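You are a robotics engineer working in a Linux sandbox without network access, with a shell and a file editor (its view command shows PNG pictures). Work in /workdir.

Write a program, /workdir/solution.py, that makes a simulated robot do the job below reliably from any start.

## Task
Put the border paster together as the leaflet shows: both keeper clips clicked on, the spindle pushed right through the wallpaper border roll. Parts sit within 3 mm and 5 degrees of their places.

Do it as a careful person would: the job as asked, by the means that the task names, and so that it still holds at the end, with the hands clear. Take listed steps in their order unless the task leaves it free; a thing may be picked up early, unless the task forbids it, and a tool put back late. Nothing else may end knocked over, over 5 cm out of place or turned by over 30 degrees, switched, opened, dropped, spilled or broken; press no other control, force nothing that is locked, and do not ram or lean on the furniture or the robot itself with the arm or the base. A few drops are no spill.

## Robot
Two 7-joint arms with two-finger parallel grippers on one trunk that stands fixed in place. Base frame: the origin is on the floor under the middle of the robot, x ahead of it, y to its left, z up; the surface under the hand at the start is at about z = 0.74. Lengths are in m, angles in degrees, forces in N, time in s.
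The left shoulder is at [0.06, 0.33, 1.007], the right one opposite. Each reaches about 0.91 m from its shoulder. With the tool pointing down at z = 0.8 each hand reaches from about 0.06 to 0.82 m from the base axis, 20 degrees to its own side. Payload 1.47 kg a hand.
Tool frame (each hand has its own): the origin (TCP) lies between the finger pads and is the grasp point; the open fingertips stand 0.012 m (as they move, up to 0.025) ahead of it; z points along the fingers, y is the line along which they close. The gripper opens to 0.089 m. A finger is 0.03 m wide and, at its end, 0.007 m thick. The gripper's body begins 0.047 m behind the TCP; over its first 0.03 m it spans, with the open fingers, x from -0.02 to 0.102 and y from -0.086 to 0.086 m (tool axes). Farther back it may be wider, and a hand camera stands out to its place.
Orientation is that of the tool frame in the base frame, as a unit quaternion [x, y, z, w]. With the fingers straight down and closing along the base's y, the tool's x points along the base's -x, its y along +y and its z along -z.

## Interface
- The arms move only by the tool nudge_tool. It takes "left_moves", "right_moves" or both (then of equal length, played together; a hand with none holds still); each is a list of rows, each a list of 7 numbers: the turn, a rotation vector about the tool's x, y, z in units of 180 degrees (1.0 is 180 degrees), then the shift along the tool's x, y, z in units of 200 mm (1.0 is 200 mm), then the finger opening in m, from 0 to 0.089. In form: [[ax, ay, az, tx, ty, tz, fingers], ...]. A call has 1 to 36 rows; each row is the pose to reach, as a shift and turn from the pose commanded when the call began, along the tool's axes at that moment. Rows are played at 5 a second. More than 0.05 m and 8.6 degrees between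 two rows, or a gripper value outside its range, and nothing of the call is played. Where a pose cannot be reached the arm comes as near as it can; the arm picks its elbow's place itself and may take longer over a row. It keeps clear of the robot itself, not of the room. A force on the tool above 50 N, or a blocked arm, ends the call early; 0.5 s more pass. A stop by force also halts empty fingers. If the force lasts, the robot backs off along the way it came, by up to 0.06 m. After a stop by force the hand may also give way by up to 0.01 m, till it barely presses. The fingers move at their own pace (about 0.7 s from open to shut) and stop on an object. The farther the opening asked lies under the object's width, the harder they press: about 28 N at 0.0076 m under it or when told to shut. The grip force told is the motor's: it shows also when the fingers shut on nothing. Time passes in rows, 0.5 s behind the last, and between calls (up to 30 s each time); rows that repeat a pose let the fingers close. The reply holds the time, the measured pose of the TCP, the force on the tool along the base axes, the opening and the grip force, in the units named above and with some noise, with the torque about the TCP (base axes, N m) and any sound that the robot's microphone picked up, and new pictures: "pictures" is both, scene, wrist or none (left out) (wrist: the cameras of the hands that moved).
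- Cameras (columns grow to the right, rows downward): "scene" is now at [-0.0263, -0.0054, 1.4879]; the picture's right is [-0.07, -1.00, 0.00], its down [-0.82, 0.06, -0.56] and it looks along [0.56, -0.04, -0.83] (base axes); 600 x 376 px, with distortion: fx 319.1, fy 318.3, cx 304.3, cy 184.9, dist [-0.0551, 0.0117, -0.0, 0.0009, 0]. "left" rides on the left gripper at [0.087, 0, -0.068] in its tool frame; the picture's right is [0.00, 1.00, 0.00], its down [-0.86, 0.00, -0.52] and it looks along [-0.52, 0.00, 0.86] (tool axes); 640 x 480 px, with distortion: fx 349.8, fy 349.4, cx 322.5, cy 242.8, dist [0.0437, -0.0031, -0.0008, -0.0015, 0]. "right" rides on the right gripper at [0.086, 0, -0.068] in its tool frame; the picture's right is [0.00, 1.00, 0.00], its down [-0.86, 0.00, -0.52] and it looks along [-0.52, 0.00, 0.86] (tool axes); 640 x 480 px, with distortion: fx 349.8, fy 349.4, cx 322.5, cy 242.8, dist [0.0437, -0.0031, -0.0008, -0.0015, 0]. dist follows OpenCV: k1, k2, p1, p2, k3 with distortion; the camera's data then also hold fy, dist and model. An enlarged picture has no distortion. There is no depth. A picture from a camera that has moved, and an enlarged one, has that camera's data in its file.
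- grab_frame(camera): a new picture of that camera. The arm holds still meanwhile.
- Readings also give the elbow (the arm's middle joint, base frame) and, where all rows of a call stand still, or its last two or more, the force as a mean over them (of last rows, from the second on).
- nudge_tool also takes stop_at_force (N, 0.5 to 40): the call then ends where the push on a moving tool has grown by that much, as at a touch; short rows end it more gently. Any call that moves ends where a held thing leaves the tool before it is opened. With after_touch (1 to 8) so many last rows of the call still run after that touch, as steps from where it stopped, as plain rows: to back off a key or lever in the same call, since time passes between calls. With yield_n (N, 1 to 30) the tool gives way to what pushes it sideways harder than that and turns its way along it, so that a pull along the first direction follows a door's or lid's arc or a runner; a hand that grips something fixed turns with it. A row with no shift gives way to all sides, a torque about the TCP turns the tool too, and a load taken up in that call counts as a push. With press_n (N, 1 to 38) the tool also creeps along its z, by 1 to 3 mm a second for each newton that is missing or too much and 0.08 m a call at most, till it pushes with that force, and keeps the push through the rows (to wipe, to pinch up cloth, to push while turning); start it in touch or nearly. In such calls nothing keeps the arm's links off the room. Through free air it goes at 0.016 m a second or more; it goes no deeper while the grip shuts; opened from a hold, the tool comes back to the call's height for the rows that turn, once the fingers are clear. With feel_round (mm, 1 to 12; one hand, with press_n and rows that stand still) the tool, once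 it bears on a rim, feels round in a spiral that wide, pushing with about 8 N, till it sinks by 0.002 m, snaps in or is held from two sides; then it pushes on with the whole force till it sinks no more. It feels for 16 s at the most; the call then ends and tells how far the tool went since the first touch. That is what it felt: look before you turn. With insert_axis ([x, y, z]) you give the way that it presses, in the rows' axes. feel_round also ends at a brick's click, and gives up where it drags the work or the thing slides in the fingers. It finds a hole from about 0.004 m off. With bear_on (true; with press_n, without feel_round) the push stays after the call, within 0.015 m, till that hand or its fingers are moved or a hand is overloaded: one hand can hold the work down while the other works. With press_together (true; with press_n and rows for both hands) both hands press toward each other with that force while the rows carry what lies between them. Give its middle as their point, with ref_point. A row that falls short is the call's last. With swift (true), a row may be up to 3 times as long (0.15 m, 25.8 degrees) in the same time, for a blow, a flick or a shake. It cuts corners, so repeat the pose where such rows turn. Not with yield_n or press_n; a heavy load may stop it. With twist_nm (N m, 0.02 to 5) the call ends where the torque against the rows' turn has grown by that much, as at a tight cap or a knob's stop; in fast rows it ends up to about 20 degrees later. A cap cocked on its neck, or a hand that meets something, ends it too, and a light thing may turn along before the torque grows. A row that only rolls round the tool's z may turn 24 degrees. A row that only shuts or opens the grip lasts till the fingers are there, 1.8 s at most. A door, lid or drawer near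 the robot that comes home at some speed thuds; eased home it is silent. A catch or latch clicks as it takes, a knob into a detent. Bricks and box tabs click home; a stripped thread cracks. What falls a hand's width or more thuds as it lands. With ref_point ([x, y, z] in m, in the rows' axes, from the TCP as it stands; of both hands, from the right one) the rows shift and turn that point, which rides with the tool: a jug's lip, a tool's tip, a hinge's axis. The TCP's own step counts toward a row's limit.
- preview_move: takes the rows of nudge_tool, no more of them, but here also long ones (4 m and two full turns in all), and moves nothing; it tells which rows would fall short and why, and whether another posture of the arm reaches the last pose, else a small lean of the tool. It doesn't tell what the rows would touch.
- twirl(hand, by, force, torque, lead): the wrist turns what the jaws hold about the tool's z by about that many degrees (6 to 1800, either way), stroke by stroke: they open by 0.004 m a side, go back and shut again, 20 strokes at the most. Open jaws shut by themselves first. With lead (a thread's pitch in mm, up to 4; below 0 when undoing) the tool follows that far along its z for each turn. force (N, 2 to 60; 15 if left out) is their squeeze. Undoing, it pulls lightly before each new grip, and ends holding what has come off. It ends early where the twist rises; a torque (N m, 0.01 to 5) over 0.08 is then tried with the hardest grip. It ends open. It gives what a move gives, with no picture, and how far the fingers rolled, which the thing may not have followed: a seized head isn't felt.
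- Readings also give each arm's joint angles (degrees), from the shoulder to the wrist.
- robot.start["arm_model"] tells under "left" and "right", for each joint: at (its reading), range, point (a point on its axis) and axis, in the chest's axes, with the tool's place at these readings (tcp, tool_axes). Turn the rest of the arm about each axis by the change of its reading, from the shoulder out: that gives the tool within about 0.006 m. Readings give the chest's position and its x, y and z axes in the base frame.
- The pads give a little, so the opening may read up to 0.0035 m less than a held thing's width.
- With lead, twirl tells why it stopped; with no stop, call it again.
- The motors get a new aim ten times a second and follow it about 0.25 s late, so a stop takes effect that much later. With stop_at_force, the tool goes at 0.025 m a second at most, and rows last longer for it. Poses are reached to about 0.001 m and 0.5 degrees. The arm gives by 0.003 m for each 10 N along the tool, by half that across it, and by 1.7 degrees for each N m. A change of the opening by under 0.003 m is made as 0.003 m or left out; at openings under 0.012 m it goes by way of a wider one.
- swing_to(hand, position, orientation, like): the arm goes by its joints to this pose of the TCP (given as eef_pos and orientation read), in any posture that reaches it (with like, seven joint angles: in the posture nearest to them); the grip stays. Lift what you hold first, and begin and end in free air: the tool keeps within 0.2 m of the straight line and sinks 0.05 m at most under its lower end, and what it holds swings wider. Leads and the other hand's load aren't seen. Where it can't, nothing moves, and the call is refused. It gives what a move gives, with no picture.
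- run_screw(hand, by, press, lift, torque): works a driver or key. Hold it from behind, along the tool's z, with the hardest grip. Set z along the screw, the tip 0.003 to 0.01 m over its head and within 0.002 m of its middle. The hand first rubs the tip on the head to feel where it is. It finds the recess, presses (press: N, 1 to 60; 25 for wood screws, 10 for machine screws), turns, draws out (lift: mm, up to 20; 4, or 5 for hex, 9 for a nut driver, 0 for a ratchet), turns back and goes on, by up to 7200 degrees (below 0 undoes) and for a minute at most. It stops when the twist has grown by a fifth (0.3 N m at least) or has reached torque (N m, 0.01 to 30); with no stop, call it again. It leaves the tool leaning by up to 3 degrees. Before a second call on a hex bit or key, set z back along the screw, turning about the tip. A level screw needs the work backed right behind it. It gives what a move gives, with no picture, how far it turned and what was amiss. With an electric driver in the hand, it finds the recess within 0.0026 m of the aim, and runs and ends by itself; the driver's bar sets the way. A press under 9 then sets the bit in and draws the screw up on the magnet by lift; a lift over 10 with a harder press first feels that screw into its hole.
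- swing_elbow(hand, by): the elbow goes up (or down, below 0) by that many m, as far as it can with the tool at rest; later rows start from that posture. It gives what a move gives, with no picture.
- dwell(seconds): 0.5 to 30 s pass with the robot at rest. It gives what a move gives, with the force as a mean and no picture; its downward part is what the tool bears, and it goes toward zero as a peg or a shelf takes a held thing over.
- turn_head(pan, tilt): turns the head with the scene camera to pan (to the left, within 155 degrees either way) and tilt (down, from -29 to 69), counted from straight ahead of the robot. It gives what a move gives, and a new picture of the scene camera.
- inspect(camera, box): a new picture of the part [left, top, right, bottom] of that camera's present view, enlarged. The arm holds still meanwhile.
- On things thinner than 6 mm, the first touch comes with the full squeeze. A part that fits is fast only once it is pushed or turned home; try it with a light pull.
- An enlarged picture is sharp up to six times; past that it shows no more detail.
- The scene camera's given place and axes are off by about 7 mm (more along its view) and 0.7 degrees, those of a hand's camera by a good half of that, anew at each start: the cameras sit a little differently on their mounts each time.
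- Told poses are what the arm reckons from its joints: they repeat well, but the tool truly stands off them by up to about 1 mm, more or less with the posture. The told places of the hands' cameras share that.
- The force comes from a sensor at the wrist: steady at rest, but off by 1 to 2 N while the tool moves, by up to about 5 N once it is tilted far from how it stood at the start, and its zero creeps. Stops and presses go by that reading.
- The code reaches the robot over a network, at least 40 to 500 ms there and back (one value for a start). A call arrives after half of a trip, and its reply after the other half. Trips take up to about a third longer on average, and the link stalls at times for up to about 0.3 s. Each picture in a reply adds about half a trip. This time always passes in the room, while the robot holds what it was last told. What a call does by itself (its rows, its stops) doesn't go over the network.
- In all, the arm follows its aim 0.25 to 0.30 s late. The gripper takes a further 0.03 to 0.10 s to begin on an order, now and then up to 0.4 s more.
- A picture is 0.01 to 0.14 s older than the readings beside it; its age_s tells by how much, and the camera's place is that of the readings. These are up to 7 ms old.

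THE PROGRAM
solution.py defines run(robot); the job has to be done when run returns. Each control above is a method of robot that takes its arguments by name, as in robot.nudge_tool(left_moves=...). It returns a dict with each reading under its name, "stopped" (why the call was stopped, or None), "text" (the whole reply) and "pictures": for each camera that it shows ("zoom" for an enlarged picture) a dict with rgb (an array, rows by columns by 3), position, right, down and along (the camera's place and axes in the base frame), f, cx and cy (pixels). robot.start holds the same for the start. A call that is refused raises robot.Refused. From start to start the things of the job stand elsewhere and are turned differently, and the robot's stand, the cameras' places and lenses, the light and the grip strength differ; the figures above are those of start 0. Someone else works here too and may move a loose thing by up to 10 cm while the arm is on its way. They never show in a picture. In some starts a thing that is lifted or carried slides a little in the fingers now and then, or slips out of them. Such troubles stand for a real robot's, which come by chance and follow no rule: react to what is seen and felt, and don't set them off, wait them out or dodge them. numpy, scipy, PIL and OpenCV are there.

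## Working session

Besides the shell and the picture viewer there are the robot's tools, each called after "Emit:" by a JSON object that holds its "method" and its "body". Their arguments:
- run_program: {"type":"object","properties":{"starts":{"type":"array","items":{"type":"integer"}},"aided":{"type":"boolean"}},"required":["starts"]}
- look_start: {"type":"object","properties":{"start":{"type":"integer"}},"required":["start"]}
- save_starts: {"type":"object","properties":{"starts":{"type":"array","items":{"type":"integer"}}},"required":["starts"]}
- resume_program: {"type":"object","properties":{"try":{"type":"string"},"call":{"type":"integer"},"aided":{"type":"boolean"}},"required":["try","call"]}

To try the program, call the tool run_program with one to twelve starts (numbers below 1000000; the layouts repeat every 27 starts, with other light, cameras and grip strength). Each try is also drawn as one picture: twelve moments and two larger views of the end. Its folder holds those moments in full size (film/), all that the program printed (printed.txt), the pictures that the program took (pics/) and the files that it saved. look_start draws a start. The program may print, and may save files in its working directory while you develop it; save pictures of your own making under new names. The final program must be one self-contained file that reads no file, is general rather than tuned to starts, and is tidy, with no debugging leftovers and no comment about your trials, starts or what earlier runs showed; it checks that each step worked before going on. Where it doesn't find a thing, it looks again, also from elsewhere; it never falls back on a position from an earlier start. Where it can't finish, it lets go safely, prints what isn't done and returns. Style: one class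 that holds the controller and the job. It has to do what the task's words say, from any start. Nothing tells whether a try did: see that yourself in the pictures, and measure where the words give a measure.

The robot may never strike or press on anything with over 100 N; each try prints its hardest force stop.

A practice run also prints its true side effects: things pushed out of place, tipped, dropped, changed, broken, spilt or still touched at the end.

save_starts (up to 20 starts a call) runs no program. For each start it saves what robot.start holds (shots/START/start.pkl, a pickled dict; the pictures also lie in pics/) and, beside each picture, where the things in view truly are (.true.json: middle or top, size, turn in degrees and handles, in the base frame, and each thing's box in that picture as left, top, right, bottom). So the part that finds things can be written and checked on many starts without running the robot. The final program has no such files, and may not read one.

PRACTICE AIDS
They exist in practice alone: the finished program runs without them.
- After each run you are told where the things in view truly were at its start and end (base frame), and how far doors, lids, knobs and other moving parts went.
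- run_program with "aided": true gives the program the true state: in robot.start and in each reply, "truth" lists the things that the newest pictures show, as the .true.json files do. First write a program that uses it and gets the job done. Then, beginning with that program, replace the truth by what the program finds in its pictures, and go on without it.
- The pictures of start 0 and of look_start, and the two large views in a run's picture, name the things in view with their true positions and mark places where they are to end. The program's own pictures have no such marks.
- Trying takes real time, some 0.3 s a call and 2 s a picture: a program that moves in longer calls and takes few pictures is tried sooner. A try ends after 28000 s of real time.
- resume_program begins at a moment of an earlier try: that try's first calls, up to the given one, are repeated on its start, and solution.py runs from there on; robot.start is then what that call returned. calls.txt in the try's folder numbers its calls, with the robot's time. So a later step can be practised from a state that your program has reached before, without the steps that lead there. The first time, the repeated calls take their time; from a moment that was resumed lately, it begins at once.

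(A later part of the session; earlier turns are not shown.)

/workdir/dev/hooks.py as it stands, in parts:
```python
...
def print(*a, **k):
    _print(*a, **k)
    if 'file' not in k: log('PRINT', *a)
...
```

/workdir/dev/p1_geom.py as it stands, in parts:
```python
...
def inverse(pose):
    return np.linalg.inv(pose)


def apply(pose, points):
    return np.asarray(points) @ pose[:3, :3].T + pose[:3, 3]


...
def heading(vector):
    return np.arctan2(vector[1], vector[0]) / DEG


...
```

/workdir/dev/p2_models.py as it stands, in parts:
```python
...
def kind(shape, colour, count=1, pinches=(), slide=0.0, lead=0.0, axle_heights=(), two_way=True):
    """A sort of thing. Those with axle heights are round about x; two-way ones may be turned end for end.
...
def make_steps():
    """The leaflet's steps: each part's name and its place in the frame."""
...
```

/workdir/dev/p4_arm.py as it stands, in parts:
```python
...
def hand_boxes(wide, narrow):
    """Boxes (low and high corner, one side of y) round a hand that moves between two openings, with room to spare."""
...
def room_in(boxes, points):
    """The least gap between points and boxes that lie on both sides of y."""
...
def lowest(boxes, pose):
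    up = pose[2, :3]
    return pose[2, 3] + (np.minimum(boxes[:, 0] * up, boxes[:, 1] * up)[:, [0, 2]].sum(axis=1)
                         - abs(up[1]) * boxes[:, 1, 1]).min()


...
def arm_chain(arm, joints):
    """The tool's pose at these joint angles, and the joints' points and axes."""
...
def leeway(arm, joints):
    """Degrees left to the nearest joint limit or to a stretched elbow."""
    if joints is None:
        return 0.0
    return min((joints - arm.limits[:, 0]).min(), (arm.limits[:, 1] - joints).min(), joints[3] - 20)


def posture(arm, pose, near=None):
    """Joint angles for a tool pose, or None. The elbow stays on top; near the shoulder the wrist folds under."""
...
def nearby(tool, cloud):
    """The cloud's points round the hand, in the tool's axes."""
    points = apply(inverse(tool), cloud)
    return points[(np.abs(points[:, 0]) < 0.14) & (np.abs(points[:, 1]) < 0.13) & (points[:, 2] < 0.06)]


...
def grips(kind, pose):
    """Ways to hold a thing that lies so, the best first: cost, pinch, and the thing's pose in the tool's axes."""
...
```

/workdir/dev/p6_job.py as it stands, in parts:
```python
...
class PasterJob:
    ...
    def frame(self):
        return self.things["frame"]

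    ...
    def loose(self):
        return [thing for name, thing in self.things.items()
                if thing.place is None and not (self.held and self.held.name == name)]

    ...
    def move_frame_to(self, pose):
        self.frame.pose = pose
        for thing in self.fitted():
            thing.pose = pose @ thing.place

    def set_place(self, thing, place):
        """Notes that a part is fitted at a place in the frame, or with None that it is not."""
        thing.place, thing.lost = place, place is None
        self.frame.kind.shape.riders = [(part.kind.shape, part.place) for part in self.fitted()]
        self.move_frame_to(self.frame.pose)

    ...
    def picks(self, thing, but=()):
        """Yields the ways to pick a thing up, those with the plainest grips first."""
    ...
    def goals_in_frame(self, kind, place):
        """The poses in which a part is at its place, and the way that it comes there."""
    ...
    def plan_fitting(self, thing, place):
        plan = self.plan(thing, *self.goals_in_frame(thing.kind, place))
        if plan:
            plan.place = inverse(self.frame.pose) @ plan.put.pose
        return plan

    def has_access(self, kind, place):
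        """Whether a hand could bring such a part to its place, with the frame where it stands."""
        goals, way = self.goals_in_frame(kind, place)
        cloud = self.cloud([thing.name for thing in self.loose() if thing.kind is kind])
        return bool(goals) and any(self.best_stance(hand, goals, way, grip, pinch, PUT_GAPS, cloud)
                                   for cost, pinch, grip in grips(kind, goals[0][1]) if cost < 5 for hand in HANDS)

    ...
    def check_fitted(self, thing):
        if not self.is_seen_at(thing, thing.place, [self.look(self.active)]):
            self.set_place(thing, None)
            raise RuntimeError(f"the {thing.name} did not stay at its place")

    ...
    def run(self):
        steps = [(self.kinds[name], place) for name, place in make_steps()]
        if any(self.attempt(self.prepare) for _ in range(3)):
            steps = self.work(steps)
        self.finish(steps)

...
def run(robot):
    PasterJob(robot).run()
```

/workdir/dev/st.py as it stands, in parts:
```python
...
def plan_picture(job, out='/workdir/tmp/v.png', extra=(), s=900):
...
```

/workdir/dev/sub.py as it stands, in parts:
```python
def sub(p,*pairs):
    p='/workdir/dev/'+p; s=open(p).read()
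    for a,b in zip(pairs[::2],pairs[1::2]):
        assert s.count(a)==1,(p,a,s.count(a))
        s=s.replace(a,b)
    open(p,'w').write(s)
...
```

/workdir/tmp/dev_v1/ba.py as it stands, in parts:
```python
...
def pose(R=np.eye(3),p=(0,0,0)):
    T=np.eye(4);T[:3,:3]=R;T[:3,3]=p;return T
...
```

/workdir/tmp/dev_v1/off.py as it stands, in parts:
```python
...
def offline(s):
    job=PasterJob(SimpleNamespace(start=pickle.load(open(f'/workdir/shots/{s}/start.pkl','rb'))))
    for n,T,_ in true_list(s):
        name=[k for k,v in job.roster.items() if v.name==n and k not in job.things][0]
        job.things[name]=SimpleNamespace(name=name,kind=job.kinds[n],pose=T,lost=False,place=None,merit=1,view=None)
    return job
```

```bash
cd /workdir; cat dev/p5_find.py; cat dev/dry.py dev/st.py dev/lg.sh dev/sub.py dev/build.sh
```

```text
# ---------------------------------------------------------------- finding things

def ramp(values, zero, one):
    return np.clip((values - zero) / (one - zero), 0, 1)


def tones_of(rgb):
    """Each pixel's lightness, redness and blueness. A camera's colour cast only adds a constant to them."""
    logs = np.log(cv2.GaussianBlur(rgb, (0, 0), 0.7).astype(np.float32) + 6)
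    return np.dstack([logs[..., 1], logs[..., 0] - logs[..., 1], logs[..., 2] - logs[..., 1]])


def table_tint(picture):
    """The redness and blueness of the brown table, the warmest large area in a picture."""
    tones = tones_of(np.ascontiguousarray(picture["rgb"])).reshape(-1, 3)
    tints = tones[tones[:, 0] > np.median(tones[:, 0]) - 0.8, 1:]
    warmth = tints[:, 0] - tints[:, 1]
    tint = np.median(tints[warmth >= np.percentile(warmth, 80)], axis=0)
    for _ in range(5):
        misses = np.abs(tints - tint).max(axis=1)
        tint = np.median(tints[misses < misses.min() + 0.08], axis=0)
    return tint


def colour_map(view, colour):
    """How surely each pixel has a colour. Hues and lightness are taken relative to the table's."""
    if "colours" not in view.layers:
        tones = tones_of(view.rgb)
        brown = np.abs(tones[..., 1:] - view.tint).max(axis=2) < 0.09
        table = np.median(tones[brown], axis=0) if brown.mean() > 0.03 else (np.median(tones[..., 0]), *view.tint)
        light, red, blue = np.moveaxis(tones - np.float32(table), 2, 0)
        cool, lime = (blue - red) / 2, -(red + blue)
        grey = ramp(cool, 0.08, 0.16) * ramp(np.abs(lime), 0.24, 0.14) * ramp(blue, 0.52, 0.42)
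        warm, orange = ramp(blue, -0.1, -0.25), ramp(red + 0.25 * blue, -0.1, -0.04)
        sheen = ramp(light, 0.3, 0.45) * np.maximum(ramp(np.abs(lime), 0.12, 0.06) * ramp(cool, 0.15, 0.08),
                                                    ramp(tones[..., :2].sum(axis=2), 5.45, 5.52) * ramp(blue, 0.0, -0.08))
        view.layers["colours"] = {
            "green": ramp(lime, 0.1, 0.22) * ramp(red, -0.25, -0.35) * ramp(blue, -0.25, -0.15),
            "blue": ramp(blue, 0.42, 0.52),
            "red": ramp(red, 0.15, 0.3) * ramp(blue + 0.5 * red, -0.2, -0.05),
            "orange": np.maximum(warm * orange, sheen),
            "yellow": warm * ramp(lime, 0.2, 0.35) * (1 - orange),
            "wood": ramp(lime + 0.75 * cool, 0.05, 0.09) * ramp(lime, 0.4, 0.3) * ramp(cool, 0.16, 0.1),
            "grey": grey,
            "whiteness": np.clip(light + blue + cool, -0.2, 1),
            "pale": grey * ramp(light, -0.4, -0.1),
            "dark": grey * ramp(light, 0.7, 0.4),
            "printed": np.maximum(ramp(np.hypot(red, blue), 0.09, 0.17), ramp(light, 0.5, 0.7))}
    return view.layers["colours"][colour]


def outlines(view, shape, pose):
    """The model's convex pieces as polygons of pixels; what lies behind the camera is cut off."""
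    corners, polygons = apply(pose, shape.corners), []
    depths = (corners - view.pose[:3, 3]) @ view.pose[:3, 2] - 15 * MM
    cuts = np.cumsum([len(solid) for solid in shape.solids])[:-1]
    if depths.min() > 0:
        return np.split(project(view, corners)[0], cuts)
    for solid, depth in zip(np.split(corners, cuts), np.split(depths, cuts)):
        front, back = np.nonzero((depth[:, None] > 0) & (depth <= 0))
        cut = solid[front] + (solid[back] - solid[front]) * (depth[front] / (depth[front] - depth[back]))[:, None]
        if depth.max() > 0:
            polygons.append(project(view, np.vstack([solid[depth > 0], cut]))[0])
    return polygons


def painted(polygons, size, corner=(0, 0), scale=1.0):
    mask = np.zeros(size, np.uint8)
    for polygon in polygons:
        cv2.fillConvexPoly(mask, cv2.convexHull(((polygon - corner) * scale * 8).astype(np.int32)), 1, shift=3)
    return mask


def grown(mask, by):
    return cv2.dilate(mask, cv2.getStructuringElement(cv2.MORPH_ELLIPSE, (2 * int(by) + 1,) * 2))


def mark_unexplained(views, things):
    """Notes in each view the pixels that neither the fingers nor the known things account for."""
    for view in views:
        view.free = view.valid.copy()
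        for shape, pose in view.screens:
            view.free &= grown(painted(outlines(view, shape, pose), view.free.shape), view.doubt) == 0
        for thing in things:
            margin = 1 + view.doubt // 5 + 10 * (thing.name == "leaflet")
            covered = grown(painted(outlines(view, thing.kind.shape, thing.pose), view.free.shape), margin) > 0
            view.free &= ~(covered & (colour_map(view, thing.kind.colour) > 0.3))


def screens_of(things):
    return [(thing.kind.shape, thing.pose) for thing in things]


def points_shown(view, shape, pose, things):
    """Points all over a thing, and which of them lie in the picture with nothing before them."""
    points = apply(pose, shape.skin[::len(shape.skin) // 300 + 1])
    shown = in_picture(view, points)
    for other, other_pose in screens_of(things) + view.screens:
        if shown.any():
            shown[shown] = ~hidden(view.pose[:3, 3], points[shown], other, other_pose)
    return points, shown


def share_shown(view, shape, pose, things):
    return points_shown(view, shape, pose, things)[1].mean()


def colour_share(views, kind, pose, things):
    """How much of what should show of a thing has its colour."""
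    colours = []
    for view in views:
        points, shown = points_shown(view, kind.shape, pose, things)
        columns, rows = project(view, points[shown])[0].round().astype(int).T
        colours += list(colour_map(view, kind.colour)[rows, columns])
    return np.mean(colours) if colours else 0.0


def likeness(view, kind, pose):
    """How well the thing's colour fills its outline with bare table round it, and how much of it is judged."""
    inside = painted(outlines(view, kind.shape, pose), view.free.shape)
    width = np.clip(5 * MM * view.lens[0, 0] / project(view, pose[:3, 3])[1][0], 3, 12)
    band, inside = (grown(inside, width) > grown(inside, 1)) & (view.free | ~view.valid), inside > 0
    if (inside & view.free).sum() < 30 or band.sum() < 30:
        return 0.0, 0.0
    colour = colour_map(view, kind.colour)
    around = np.maximum(0.6 * colour_map(view, "printed"), np.maximum(colour, colour_map(view, "grey")))
    judged = view.free[inside].mean() * in_picture(view, apply(pose, kind.shape.skin[::10])).mean()
    return colour[inside & view.free].mean() - around[band].mean(), judged


def resting(kind, table, any_side):
    """The ways a thing may lie, as poses over the base's origin."""
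    if kind.round:
        return [shift(z=table + height) for height in kind.axle_heights]
    sides = [np.eye(4)]
    if any_side and len(kind.pinches) > 1 and kind.name != "frame":
        sides += [turn("x", 90), turn("y", 90), turn("x", 180)]
    return [raised(side, table - apply(side, kind.shape.corners)[:, 2].min()) for side in sides]


def bedded(kind, pose, table, things):
    """The pose in which a round part lies on the table and on what is under it."""
    profile = kind.shape.lathes[0].profile
    xs = np.linspace(profile[0, 0], profile[-1, 0], 60)
    radii = np.interp(xs, *profile.T)
    radii *= np.where(radii < STEEL_RADIUS * MM, STEEL_GIRTH, 1)
    axes, heights = at(turn("z", heading(pose[:, 0])), pose[:3, 3] * [1, 1, 0]), table + radii
    for thing in things:
        x, y, z = apply(inverse(axes) @ thing.pose, thing.kind.shape.skin).T
        index = np.searchsorted(xs[:-1], x)
        under = (np.abs(x) < xs[-2]) & (np.abs(y) < 0.7 * radii[index]) & (z < pose[2, 3] + x * pose[2, 0])
        np.maximum.at(heights, index[under], z[under] + np.sqrt(radii[index[under]] ** 2 - y[under] ** 2))
    slopes = np.linspace(-0.5, 0.5, 201)
    middles = (heights - np.outer(slopes, xs)).max(axis=1)
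    return raised(axes, middles.min()) @ turn("y", -np.arctan(slopes[middles.argmin()]) / DEG)


def settle(views, kind, pose, table, things, reach=5 * MM, thorough=True):
    """Fits a loose thing to pictures. One that nearly lies on the table or on another thing is taken to do so."""
    def fit_from(start, tilt, height):
        nudges = [(0, 0, 0, 4, 0, 0), (0, 0, 0, 0, 4, 0), (0, 0, 0, 10, 0, 0)] if thorough else []
        return best_fit(views, kind.shape, start, [tilt, tilt, 8 * DEG, 8 * MM, 8 * MM, height], reach,
                        screens_of(things), nudges, at(turn("z", heading(start[:, 0])), start[:3, 3]))

    if kind.round:
        level = at(turn("z", heading(pose[:, 0])), pose[:3, 3])
        sink = min((pose[2, 3] - table - axle for axle in kind.axle_heights), key=abs)
        is_level = abs(pose[2, 0]) < 0.05 and pose[2, 3] - sink > table + 11 * MM
    else:
        axis = np.argmax(np.abs(pose[2, :3]))
        up = pose[:3, axis] * np.sign(pose[2, axis])
        level = at(twist(np.r_[np.cross(up, [0, 0, 1]), 0, 0, 0]) @ pose, pose[:3, 3])
        sink, is_level = apply(level, kind.shape.corners)[:, 2].min() - table, up[2] > 0.998
    doubt = views[0].doubt
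    if is_level and abs(sink) < 5 * MM:
        return fit_from(raised(level, -sink), 0.05 * DEG * doubt * (1 + kind.round), 0.25 * MM * doubt)
    free = low = fit_from(pose, 2.5 * DEG, 5 * MM)
    for _ in range(2 if kind.round and thorough else 0):
        bed = bedded(kind, low.pose, table, things)
        spot = on_level(views[0], project(views[0], low.pose[:3, 3])[0], bed[2, 3])[0]
        low = fit_from(at(bed, spot), 0.05 * DEG * doubt, 0.05 * MM * doubt)
    return low if low.share > 0.8 * free.share else free


def merit(views, kind, fit, least_judged=0.3):
    """How well the pictures bear out a fit; below zero they do not."""
    contrasts, judged = np.array([likeness(view, kind, fit.pose) for view in views]).T
    if fit.count < 40 or judged.max() < least_judged:
        return -1.0
    contrast = np.average(contrasts, weights=judged)
    worth = min(contrast - 0.2, fit.share - 0.35, (contrast + fit.share) / 2 - 0.55) + 0.05 * fit.share
    return worth + 0.05 * min(judged.sum() - judged.max(), 1)


def can_lie(view, kind, pose, table, things):
    """Whether a thing seen so could lie so: borne by something, and not inside anything."""
    points = apply(pose, kind.shape.skin[::len(kind.shape.skin) // 600 + 1])
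    depths = [depth_in(thing.kind.shape, apply(inverse(thing.pose), points)) for thing in things
              if np.linalg.norm((thing.pose - pose)[:3, 3]) < kind.shape.radius + thing.kind.shape.radius]
    foot, slack = points[:, 2].min() - table, (3 + 0.7 * view.doubt) * MM
    return (foot > -slack and all(np.sum(depth > 3 * MM) < 3 for depth in depths)
            and (foot < slack or any(depth.max() > -4 * MM for depth in depths)))


def best_shift(view, kind, pose, evidence, scale, window):
    """Slides the thing's outline over a window of the picture. Returns the best score and the pose there."""
    polygons = outlines(view, kind.shape, pose)
    if not polygons:
        return -1.0, pose
    corners = np.vstack(polygons)
    corner = np.floor(np.maximum(corners.min(axis=0), -150) * scale) - 5
    size = (np.minimum(corners.max(axis=0), 790) * scale - corner + 6).astype(int)
    if size.min() < 1:
        return -1.0, pose
    inside = painted(polygons, size[::-1], corner / scale, scale)
    band = grown(inside, 3) - inside
    template = inside / max(inside.sum(), 1) - band / max(band.sum(), 1)
    margin = int(window * scale) + 1
    crop = cv2.warpAffine(evidence, np.c_[np.eye(2), margin - corner], tuple(size + 2 * margin), flags=cv2.INTER_NEAREST)
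    _, score, _, spot = cv2.minMaxLoc(cv2.matchTemplate(crop, template.astype(np.float32), cv2.TM_CCORR))
    pixel = project(view, pose[:3, 3])[0] + (np.array(spot) - margin) / scale
    return score, at(pose, on_level(view, pixel, pose[2, 3])[0])


def guesses(view, kind, table, any_side):
    """Yields poses at which a thing's outline covers its colour in a picture, the likeliest first."""
    colour = colour_map(view, kind.colour)
    solid = cv2.erode(((colour > 0.5) & view.free).astype(np.uint8), np.ones((3, 3)))
    large = kind.shape.radius > 0.11
    cell = (320 if large else 160) // (1 + (view.pose[2, 3] > table + 0.6))
    step = 10 if kind.shape.radius > 0.06 else 20
    found = []
    for top, left in itertools.product(range(0, 480, cell), range(0, 640, cell)):
        rows, columns = np.nonzero(solid[top:top + cell, left:left + cell])
        if len(rows) < 20:
            continue
        pixel = np.array([left + columns.mean(), top + rows.mean()])
        spot = on_level(view, pixel, table)[0]
        if spot[0] > 1.15 or abs(spot[1]) > 0.75:
            continue
        scale = min(1.0, np.linalg.norm(spot - view.pose[:3, 3]) / view.lens[0, 0] / ((4 if large else 2) * MM))
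        evidence = cv2.resize((colour - 0.5) * view.free, None, fx=scale, fy=scale, interpolation=cv2.INTER_AREA)
        for lie in resting(kind, table, any_side):
            spot = on_level(view, pixel, lie[2, 3])[0]
            half_turn = len(kind.twins) > 1 and abs(lie[2, 2]) > 0.5
            for yaw in range(0, 180 if half_turn else 360, step):
                score, pose = best_shift(view, kind, at(turn("z", yaw) @ lie, spot), evidence, scale, 0.65 * cell)
                found.append((score, pose, evidence, scale))
    tried = []
    for score, pose, evidence, scale in sorted(found, key=lambda guess: -guess[0]):
        if score < 0.2 or len(tried) >= (10 if any_side or kind.round else 5):
            break
        if all(np.linalg.norm((pose - other)[:3, 3]) > 0.015 or gap_between(at(pose, other[:3, 3]), other) > 0.05
               for other in tried):
            tried.append(pose)
            for spread in (step / 2, step / 4):
                score, pose = max((best_shift(view, kind, at(turn("z", yaw) @ pose, pose[:3, 3]), evidence, scale, 25)
                                   for yaw in (-spread, 0, spread)), key=lambda guess: guess[0])
            if score > 0.25:
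                yield pose


def find(view, views, kind, table, things, any_side):
    """Searches a picture for a thing, and checks each guess by all the pictures. Returns the best fit or None."""
    best = None
    for pose in guesses(view, kind, table, any_side):
        fit = settle([view], kind, pose, table, things, (12 if kind.shape.radius > 0.11 else 5) * MM, False)
        if merit([view], kind, fit, 0.45) < -0.1 or in_picture(view, apply(fit.pose, kind.shape.skin[::10])).mean() < 0.8:
            continue
        witnesses = [other for other in views if other is view or share_shown(other, kind.shape, fit.pose, things) > 0.4]
        fit = settle(witnesses, kind, fit.pose, table, things, 4 * MM)
        fit.merit, fit.view = merit(witnesses, kind, fit, 0.55), view
        if fit.merit > (best.merit if best else 0) and can_lie(view, kind, fit.pose, table, things):
            best = fit
    return best


def find_leaflet(views, frame):
    """The leaflet's pose or None. It faces the robot from behind the frame, its white foot on the brown table."""
    cell, best = 4 * MM, (0.22, None)
    foot = np.zeros((16, 114), np.uint8)
    foot[4:, 4:-4] = 1
    rim = foot - cv2.erode(foot, np.ones((7, 7)))
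    template = np.float32(rim / rim.sum() - (1 - foot) / (1 - foot).sum())
    ahead, aside = np.mgrid[:110, :240] * cell
    pictures = [np.dstack([colour_map(view, "whiteness") * view.free, view.free]).astype(np.float32) for view in views]
    for yaw in np.arange(-116, -63, 1.5):
        axes = shift(*frame[:3, 3]) @ turn("z", yaw) @ shift(-0.48, 0.06)
        points = apply(axes, np.dstack([aside, ahead, 0 * ahead]).reshape(-1, 3))
        plan = sum(cv2.remap(picture, np.float32(project(view, points)[0]).reshape(110, 240, 2), None, cv2.INTER_LINEAR)
                   for view, picture in zip(views, pictures))
        _, score, _, spot = cv2.minMaxLoc(cv2.matchTemplate(plan[..., 0] / (plan[..., 1] + 0.01), template, cv2.TM_CCORR))
        if score > best[0]:
            best = score, axes @ shift((spot[0] + 56.5) * cell, (spot[1] + 3.5) * cell)
    return best[1]


def fit_held(view, kind, grip, things):
    """Fits a held thing. The pads leave it free only to slide and to swing in their plane."""
    pose = view.tool @ grip
    axes = view.tool @ shift(z=0.01)
    spread = [0.3 * DEG, 4 * DEG, 0.3 * DEG, 4 * MM, 0.3 * MM, 2 * MM]
    nudges = [(0, 0, 0, 4, 0, 0), (0, 0, 0, 0, 0, 4), (0, 6, 0, 0, 0, 0), (0, 0, 0, 8, 0, 0), (0, 12, 0, 0, 0, 0)]
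    return best_fit([view], kind.shape, pose, spread, 3 * MM, screens_of(things), nudges, axes)
exec(open('/workdir/dev/off.py').read())
class Dry(PasterJob):
    def search(s,name):
        if name in s.things: s.things[name].lost=False
        return name in s.things
    def _x(s,name):
        if name in s.things: s.things[name].lost=False
    def fit_part(s,t,place):
        p=s.plan_fitting(t,place); t.place=p.place; s.move_frame_to(s.frame.pose); s.active=p.hand
        if p.cost>3.5 or t.name=='spindle': s.out.append(f"{t.name}:{p.hand[0]}{p.cost:.1f}")
    def set_aside(s,t,pose): s.out.append(f"ASIDE({t.name} {((pose-t.pose)[:3,3]*1000).round().astype(int).tolist()})"); t.pose=pose
    def drag_frame(s,steps):
        pinch,path=s.choose_drag(steps); new=s.frame.pose@path[-1]
        s.out.append(f"DRAG({steps[0][0].name} {((new-s.frame.pose)[:2,3]*1000).round().astype(int).tolist()} {heading(path[-1][:,0]):.0f})"); s.move_frame_to(new)
def dry(n):
    job=offline(n); job.__class__=Dry; job.out=[]; t0=time.time()
    if 'leaflet' not in job.things:
        job.out.append('noleaflet')
    job.worktop=ConvexHull(np.vstack([apply(t.pose,t.kind.shape.corners)[:,:2] for t in job.things.values()])).equations
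    miss=[k for k in job.unfound() if k not in('pot','leaflet')]
    steps=[(job.kinds[k],p) for k,p in make_steps()]; tries=0; yaw=heading(job.frame.pose[:,0])
    while steps:
        try:
            tries+=1
            if tries>4: raise RuntimeError('loops')
            if job.advance(steps): steps,tries=steps[1:],0
        except RuntimeError as e:
            job.out.append(f'FAIL[{e}]'); k,p=steps[0]; steps,tries=steps[1:],0
            for t in job.loose():
                if t.kind is k: t.place=p; job.move_frame_to(job.frame.pose); break
    print(n,f'yaw{yaw:.0f}',miss or '',*job.out,f'{time.time()-t0:.0f}s',flush=True)
for a in sys.argv[1:]: dry(int(a))
# load a saved state into a job without robot
exec(open('/workdir/dev/lib.py').read()); exec(open('/workdir/dev/p6_job.py').read())
def load_state(run, n):
    d, left, _ = pickle.load(open(f'/workdir/runs/{run}/state_{n}.pkl', 'rb'))
    job = PasterJob.__new__(PasterJob); vars(job).update(d)
    old = job.kinds; job.kinds = make_kinds()
    job.roster = {n: job.kinds[k.name] for n, k in job.roster.items()}
    for t in job.things.values(): t.kind = job.kinds[t.kind.name]
    job.frame.kind.shape.riders = [(p.kind.shape, p.place) for p in job.fitted()]
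    return job, [(job.kinds[k], p) for k, p in make_steps()][-left:]
def plan_picture(job, out='/workdir/tmp/v.png', extra=(), s=900):
    im = np.full((int(0.95 * s), int(1.4 * s), 3), 255, np.uint8)
    px = lambda p: np.c_[(0.7 - p[:, 1]) * s, (1.0 - p[:, 0]) * s]
    for t in list(job.things.values()) + list(extra):
        for so in t.kind.shape.solids: cv2.polylines(im, [cv2.convexHull(px(apply(t.pose, so)).astype(np.int32))], True, (0, 0, 255) if t.lost else (0, 0, 0), 1)
        cv2.putText(im, t.name, tuple(px(t.pose[None, :3, 3])[0].astype(int).tolist()), 0, 0.4, (200, 0, 0))
    for a in job.arms.values(): cv2.circle(im, tuple(px(a.points[:1])[0].astype(int).tolist()), 6, (0, 150, 0), -1)
    g = np.array([(x, y) for x in np.arange(0, 1, .02) for y in np.arange(-.7, .7, .02)])
    for p in g:
        if job.worktop is not None and job.on_worktop(p[None]): cv2.circle(im, tuple(px(p[None])[0].astype(int).tolist()), 1, (180, 180, 180), -1)
    cv2.imwrite(out, im)
#!/bin/bash
# lg.sh RUN [from-pattern [lines]] : log, shortened
f=/workdir/runs/$1/log.txt
if [ -n "$2" ]; then grep -m1 -A${3:-40} -- "$2" $f | cut -c1-190; else grep -E "PRINT|TRUTH|ASIDE|DRAG|drag|SEARCH|END|REFUSED|Error|stop stopped" $f | cut -c1-170; fi
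def sub(p,*pairs):
    p='/workdir/dev/'+p; s=open(p).read()
    for a,b in zip(pairs[::2],pairs[1::2]):
        assert s.count(a)==1,(p,a,s.count(a))
        s=s.replace(a,b)
    open(p,'w').write(s)
def swap(p,start,end,new):
    p='/workdir/dev/'+p; s=open(p).read(); assert s.count(start)==1,(start,s.count(start))
    a=s.index(start); b=s.index(end,a) if end else len(s)
    open(p,'w').write(s[:a]+new+s[b:])
#!/bin/bash
# build.sh [dev [extra]]
cd /workdir/dev
cat p1_geom.py p2_models.py p3_vision.py p4_arm.py p5_find.py p6_job.py > ../solution.py
if [ "$1" = dev ]; then cat truth.py hooks.py >> ../solution.py; [ -n "$2" ] && cat "$2" >> ../solution.py; fi
python3 -m py_compile ../solution.py && wc -l ../solution.py
```

```bash
cd /workdir; cat dev/off.py; cat dev/lib.py | head -40; ls runs | tail -50 | tr '\n' ' '
```

```text
# offline harness: a job with true poses and no robot
import pickle,time,sys,json,glob
exec(''.join(open(f'/workdir/dev/{n}.py').read() for n in ('p1_geom','p2_models','p3_vision','p4_arm','p5_find','p6_job','truth')))
np.set_printoptions(precision=2,suppress=True,linewidth=200)
def true_list(s):
    seen={}
    for f in glob.glob(f'/workdir/shots/{s}/pics/000_*.true.json'):
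        j=json.load(open(f)); j=j['things'] if isinstance(j,dict) else j
        for t in j: seen[(t['name'],tuple(np.round(t.get('centre',[0]),2)))]=t
    return true_poses(list(seen.values()))
def offline(s):
    job=PasterJob(SimpleNamespace(start=pickle.load(open(f'/workdir/shots/{s}/start.pkl','rb'))))
    for n,T,_ in true_list(s):
        name=[k for k,v in job.roster.items() if v.name==n and k not in job.things][0]
        job.things[name]=SimpleNamespace(name=name,kind=job.kinds[n],pose=T,lost=False,place=None,merit=1,view=None)
    return job
import pickle,time,sys,json
exec(''.join(open(f'/workdir/dev/{n}.py').read() for n in ('p1_geom','p2_models','p3_vision','p4_arm','p5_find')))
np.set_printoptions(precision=2,suppress=True,linewidth=200)
def overlay(view,items,fx=1,flip=True,screens=()):
    im=cv2.resize(view.rgb[:,:,::-1],None,fx=fx,fy=fx,interpolation=cv2.INTER_CUBIC)
    for k,(sh,T) in enumerate(items):
        P,_,_=seen_edges(view,sh,T,[o for j,o in enumerate(items) if j!=k]+list(screens))
        if len(P):
            for u,v in (project(view,P)[0]+0.5)*fx-0.5: cv2.circle(im,(int(u*16),int(v*16)),13,(255,0,255),-1,cv2.LINE_AA,4)
    return np.ascontiguousarray(im[::-1,::-1]) if flip else im
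def grid(ims,cols,out,fx=1.0):
    ims=list(ims)
    while len(ims)%cols: ims.append(ims[0]*0)
    g=np.vstack([np.hstack(ims[i:i+cols]) for i in range(0,len(ims),cols)])
    if fx!=1: g=cv2.resize(g,None,fx=fx,fy=fx,interpolation=cv2.INTER_CUBIC if fx>1 else cv2.INTER_AREA)
    cv2.imwrite(out,g)
def fmt(T):
    e=Rotation.from_matrix(T[:3,:3]).as_euler('ZYX',degrees=True); return f"p {T[:3,3]*1000} ypr {e}"
002_start0 003_start0 004_start0 005_start0 006_start0 007_start0 008_start0 009_start0 010_start0 011_start0 012_start0 013_start0 013_start1 013_start5 013_start9 014_start29 014_start30 014_start31 014_start33 014_start34 014_start35 014_start37 014_start39 014_start40 014_start42 014_start44 014_start45 015_start54 015_start55 015_start56 015_start57 015_start59 015_start63 015_start64 015_start66 015_start68 015_start71 015_start72 015_start73 016_start57 016_start59 016_start63 016_start64 016_start66 016_start72 017_start72 018_start68 
```

```bash
cd /workdir; ls shots | tr '\n' ' '; python3 - <<'E'
exec(open('/workdir/dev/sub.py').read())
sub('dry.py',"p=s.plan_fitting(t,place); t.place=p.place; s.move_frame_to(s.frame.pose); s.active=p.hand","p=s.plan_fitting(t,place); s.set_place(t,p.place); s.active=p.hand",
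"    def set_aside","    def check_fitted(s,t): pass\n    def set_aside",
"if t.kind is k: t.place=p; job.move_frame_to(job.frame.pose); break","if t.kind is k: job.set_place(t,p); break",
"if tries>4","if tries>6")
E
(timeout 500 python3 dev/dry.py 0 1 2 3 4 5 7 8 9 > tmp/d1.txt 2>&1 &) ; timeout 500 python3 dev/dry.py 10 11 12 13 14 15 16 17 18 19 > tmp/d2.txt 2>&1; sleep 20; cat tmp/d1.txt tmp/d2.txt
```

```text
0 1 10 11 12 13 14 15 16 17 18 19 2 3 4 5 6 7 8 9 0 yaw-90  ASIDE(blue block 1 [10, -42, 0]) ASIDE(spindle [-185, -40, 0]) spindle:r2.6 22s
1 yaw-89  spindle:r3.8 14s
2 yaw-90  ASIDE(blue block 1 [138, -310, 0]) wiper:r3.6 spindle:r2.6 22s
3 yaw179  ASIDE(spindle [-187, 32, 0]) spindle:r2.6 17s
4 yaw-103  noleaflet spindle:r2.6 12s
5 yaw15  ASIDE(spindle [-181, 58, 0]) DRAG(roll [-4, -14] 15) spindle:l3.9 20s
7 yaw-90  noleaflet ASIDE(spindle [-189, -27, 0]) spindle:r2.9 15s
8 yaw-90  noleaflet spindle:r2.6 14s
9 yaw89  noleaflet DRAG(roll [-18, -23] 30) spindle:r2.6 14s
10 yaw0  ASIDE(blue block 1 [-95, -312, 0]) ASIDE(spindle [-189, 5, 0]) DRAG(roll [-11, -27] 30) spindle:l3.0 21s
11 yaw-1  ASIDE(wiper [-113, -144, 0]) DRAG(roll [-12, -27] 30) spindle:l3.7 29s
12 yaw78  DRAG(roll [-29, -32] 45) spindle:r3.8 17s
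13 yaw-84  spindle:r2.6 16s
14 yaw96  ASIDE(spindle [-185, -41, 0]) rod:l5.5 DRAG(roll [14, -6] 15) spindle:r2.6 21s
15 yaw90  wiper:r4.1 ASIDE(spindle [-190, -1, 0]) DRAG(roll [-18, -23] 30) spindle:r3.2 18s
16 yaw102  clip 2:r3.5 wiper:r4.1 ASIDE(spindle [-182, -56, 0]) DRAG(roll [-39, 13] 15) spindle:r2.6 16s
17 yaw-92  noleaflet ASIDE(spindle [-191, -2, 0]) DRAG(roll [-13, 8] 15) spindle:r2.6 18s
18 yaw87  noleaflet ASIDE(spindle [-189, -10, 0]) DRAG(roll [27, -13] 30) spindle:r2.6 14s
19 yaw174  ASIDE(spindle [-184, 48, 0]) spindle:r2.8 15s
```

```bash
cd /workdir; cat > tmp/l6.py <<'E'
exec(open('/workdir/dev/off.py').read())
src=open('/workdir/dev/st.py').read(); exec(src[src.index('def plan_picture'):])
job=offline(6)
job.worktop=ConvexHull(np.vstack([apply(t.pose,t.kind.shape.corners)[:,:2] for t in job.things.values()])).equations
plan_picture(job)
print(job.frame.pose[:3,3], heading(job.frame.pose[:,0]), job.table, list(job.things))
for k,p in make_steps():
    t=time.time(); print(k, job.has_access(job.kinds[k],p), round(time.time()-t,1))
for n,t in job.things.items():
    if t.kind.pinches: print(n, t.pose[:3,3], next(job.picks(t),None) is not None)
print([a.points[0] for a in job.arms.values()])
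E
timeout 300 python3 tmp/l6.py
```

```text
[ 0.73 -0.01  0.74] -95.0 0.74 ['frame', 'trough', 'white block 1', 'blue block 1', 'white block 2', 'blue block 2', 'paste roller', 'press roller', 'rod', 'spindle', 'wiper', 'roll', 'clip 1', 'clip 2']
trough True 0.2
white block True 0.0
white block True 0.0
paste roller True 0.0
blue block True 0.0
blue block True 0.0
press roller True 0.1
clip True 0.0
clip True 0.1
wiper True 0.0
rod True 0.0
roll True 0.1
spindle False 0.7
frame [ 0.73 -0.01  0.74] True
trough [ 0.7  -0.23  0.76] True
white block 1 [ 0.61 -0.38  0.75] True
blue block 1 [ 0.49 -0.03  0.76] True
white block 2 [ 0.56 -0.07  0.75] True
blue block 2 [ 0.83 -0.25  0.76] True
paste roller [0.53 0.24 0.77] True
press roller [0.59 0.25 0.77] True
rod [0.69 0.28 0.75] False
spindle [0.71 0.25 0.77] True
wiper [ 0.76 -0.23  0.75] True
roll [ 0.74 -0.42  0.77] True
clip 1 [ 0.59 -0.24  0.75] True
clip 2 [ 0.53 -0.33  0.75] True
[array([0.06, 0.33, 1.01]), array([ 0.06, -0.33,  1.01])]
```

View /workdir/tmp/v.png

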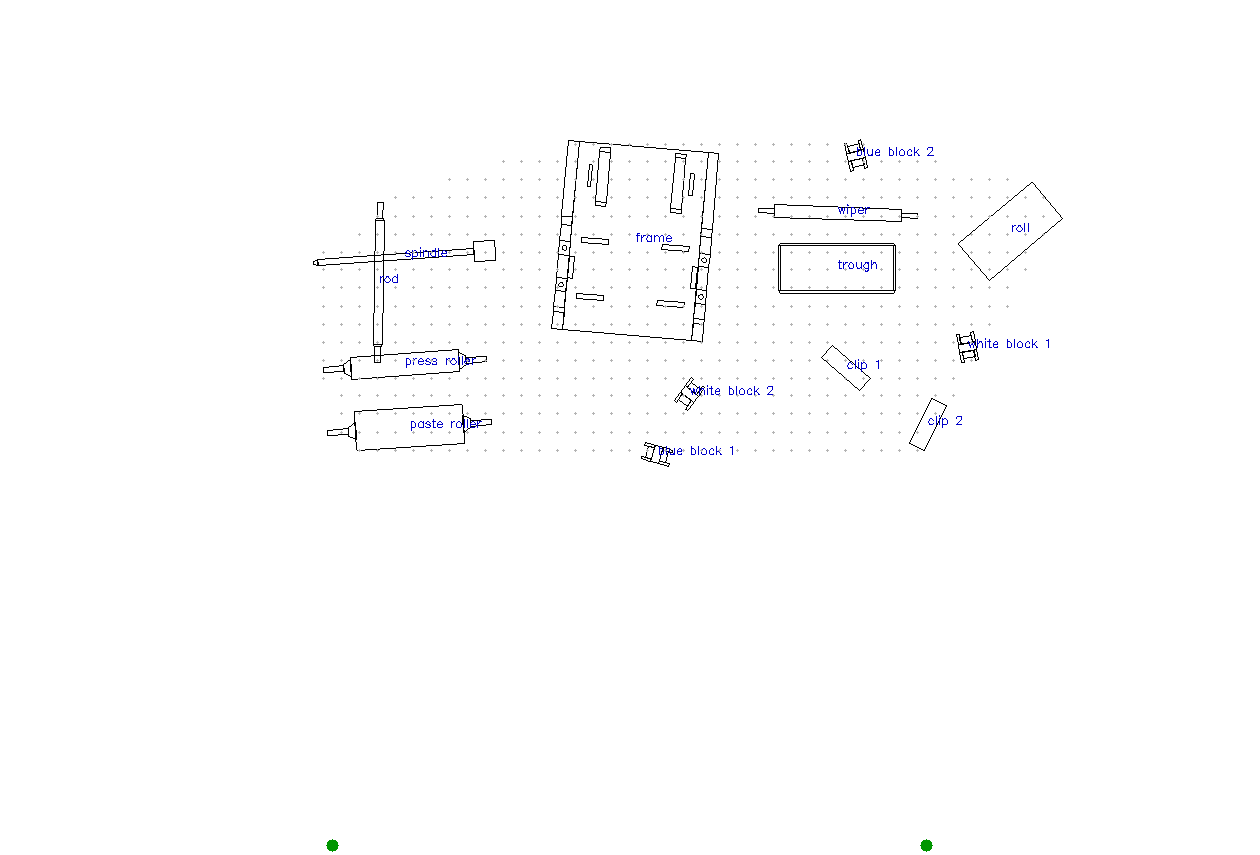

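```bash
cd /workdir; cat > tmp/l6.py <<'E'
exec(open('/workdir/dev/off.py').read())
job=offline(6)
job.worktop=ConvexHull(np.vstack([apply(t.pose,t.kind.shape.corners)[:,:2] for t in job.things.values()])).equations
steps=[(job.kinds[k],p) for k,p in make_steps()]
for k,p in steps[:-2]:
    t=[t for t in job.loose() if t.kind is k][0]; job.set_place(t,p)
for k,p in steps[-2:]:
    t=time.time(); print(k.name, job.has_access(k,p), round(time.time()-t,1))
k,p=steps[-1]
goals,way=job.goals_in_frame(k,p); print(len(goals))
cloud=job.cloud(['spindle'])
for cost,pinch,grip in grips(k,goals[0][1])[:16]:
    out=[]
    for c,g in goals:
        tools=[q@inverse(grip) for q in way(g)]
        j=posture(job.arms['right'],tools[0])
        boxes=hand_boxes(pinch.width+0.005,pinch.width)
        out.append((None if j is None else round(leeway(job.arms['right'],j)), round(min(room_in(boxes,nearby(t,cloud)) for t in tools)*1000,1), round((lowest(boxes,tools[0])-job.table)*1000)))
    print(round(cost,1),pinch.width,out)
print(job.arms['right'].limits)
E
timeout 300 python3 tmp/l6.py
```

```text
roll False 9.5
spindle False 0.8
5
0.7 0.0078 [(None, np.float64(-7.6), 38), (None, np.float64(-7.6), 35), (None, np.float64(-7.6), 35), (31, np.float64(-17.6), 33), (None, np.float64(-7.6), 33)]
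0.7 0.0078 [(None, np.float64(-7.6), 38), (None, np.float64(-7.6), 35), (None, np.float64(-7.6), 35), (31, np.float64(-17.6), 33), (None, np.float64(-7.6), 33)]
1.8 0.0078 [(None, np.float64(-8.4), 38), (12, np.float64(-7.9), 35), (None, np.float64(-8.1), 35), (46, np.float64(-15.6), 33), (None, np.float64(-8.1), 33)]
1.8 0.0078 [(None, np.float64(-6.8), 38), (None, np.float64(-6.8), 35), (None, np.float64(-7.1), 35), (None, np.float64(-17.8), 33), (None, np.float64(-7.5), 33)]
1.8 0.0078 [(None, np.float64(-6.8), 38), (None, np.float64(-6.8), 35), (None, np.float64(-7.1), 35), (None, np.float64(-17.8), 33), (None, np.float64(-7.5), 33)]
1.8 0.0078 [(None, np.float64(-8.4), 38), (12, np.float64(-7.9), 35), (None, np.float64(-8.1), 35), (46, np.float64(-15.6), 33), (None, np.float64(-8.1), 33)]
2.5 0.022 [(None, np.float64(2.6), 37), (25, np.float64(-3.0), 32), (None, np.float64(1.4), 32), (52, np.float64(-8.4), 28), (None, np.float64(1.4), 28)]
2.5 0.022 [(None, np.float64(2.6), 37), (25, np.float64(-3.0), 32), (None, np.float64(1.4), 32), (48, np.float64(-7.6), 28), (None, np.float64(1.4), 28)]
3.0 0.0078 [(None, np.float64(-8.4), 38), (30, np.float64(-8.2), 35), (None, np.float64(-8.2), 35), (49, np.float64(-18.0), 33), (None, np.float64(-8.1), 33)]
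3.0 0.0078 [(None, np.float64(-6.7), 38), (None, np.float64(-6.5), 35), (None, np.float64(-6.8), 35), (None, np.float64(-18.0), 33), (None, np.float64(-7.9), 33)]
3.0 0.0078 [(None, np.float64(-6.7), 38), (None, np.float64(-6.5), 35), (None, np.float64(-6.8), 35), (None, np.float64(-18.1), 33), (None, np.float64(-7.9), 33)]
3.0 0.0078 [(None, np.float64(-8.4), 38), (30, np.float64(-8.2), 35), (None, np.float64(-8.2), 35), (49, np.float64(-18.0), 33), (None, np.float64(-8.1), 33)]
3.2 0.022 [(None, np.float64(2.6), 39), (26, np.float64(-3.0), 34), (None, np.float64(1.4), 34), (53, np.float64(-8.4), 30), (None, np.float64(1.4), 30)]
3.2 0.022 [(None, np.float64(2.6), 39), (26, np.float64(-3.0), 34), (None, np.float64(1.4), 34), (48, np.float64(-7.6), 30), (None, np.float64(1.4), 30)]
3.7 0.022 [(None, np.float64(-0.8), 36), (40, np.float64(-0.7), 32), (None, np.float64(-0.8), 32), (60, np.float64(-0.9), 28), (None, np.float64(-0.8), 28)]
3.7 0.022 [(None, np.float64(-1.7), 36), (None, np.float64(-4.8), 32), (None, np.float64(-4.8), 32), (37, np.float64(-18.7), 28), (None, np.float64(-5.9), 28)]
[[-175.  175.]
 [-116.  118.]
 [-175.  175.]
 [  -3.  181.]
 [-175.  175.]
 [ -95.  178.]
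 [-175.  175.]]
```

```bash
cd /workdir; cat > tmp/w.py <<'E'
exec(open('/workdir/dev/off.py').read())
job=offline(6); arm=job.arms['right']
rng=np.random.default_rng(0)
for e in (20,27,35,45):
    d=[]
    for _ in range(400):
        q=np.array([rng.uniform(-60,60),rng.uniform(-20,60),0,e,rng.uniform(-60,60),rng.uniform(0,120),rng.uniform(-170,170)])
        T=arm_chain(arm,q)[0]; d.append(np.linalg.norm(apply(T,[0,0,-0.24])-arm.points[0]))
    print(e,np.min(d).round(3),np.max(d).round(3))
import cProfile,pstats
steps=[(job.kinds[k],p) for k,p in make_steps()]
for k,p in steps[:-2]:
    t=[t for t in job.loose() if t.kind is k][0]; job.set_place(t,p)
cProfile.run('job.has_access(*steps[-2])','/tmp/prof'); pstats.Stats('/tmp/prof').sort_stats('cumtime').print_stats(12)
E
python3 tmp/w.py | cut -c1-150 | grep -v '^$'
```

```text
20 0.67 0.725
27 0.672 0.725
35 0.668 0.721
45 0.665 0.713
Sat Dec 26 23:03:09 2026    /tmp/prof
         17249844 function calls (17245924 primitive calls) in 14.306 seconds
   Ordered by: cumulative time
   List reduced from 112 to 12 due to restriction <12>
   ncalls  tottime  percall  cumtime  percall filename:lineno(function)
        1    0.000    0.000   14.306   14.306 {built-in method builtins.exec}
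        1    0.000    0.000   14.306   14.306 <string>:1(<module>)
        1    0.000    0.000   14.306   14.306 <string>:1507(has_access)
   3921/1    0.002    0.000   14.247   14.247 {built-in method builtins.any}
      393    0.001    0.000   14.247    0.036 <string>:1511(<genexpr>)
      392    0.027    0.000   14.246    0.036 <string>:1440(best_stance)
     3920    0.019    0.000   13.990    0.004 <string>:1418(stance)
     2230    0.700    0.000   11.483    0.005 <string>:571(solve_joints)
     3920    0.016    0.000   10.666    0.003 <string>:597(posture)
    34328    1.402    0.000    8.032    0.000 <string>:560(arm_chain)
   240548    0.509    0.000    2.385    0.000 <string>:32(twist)
```

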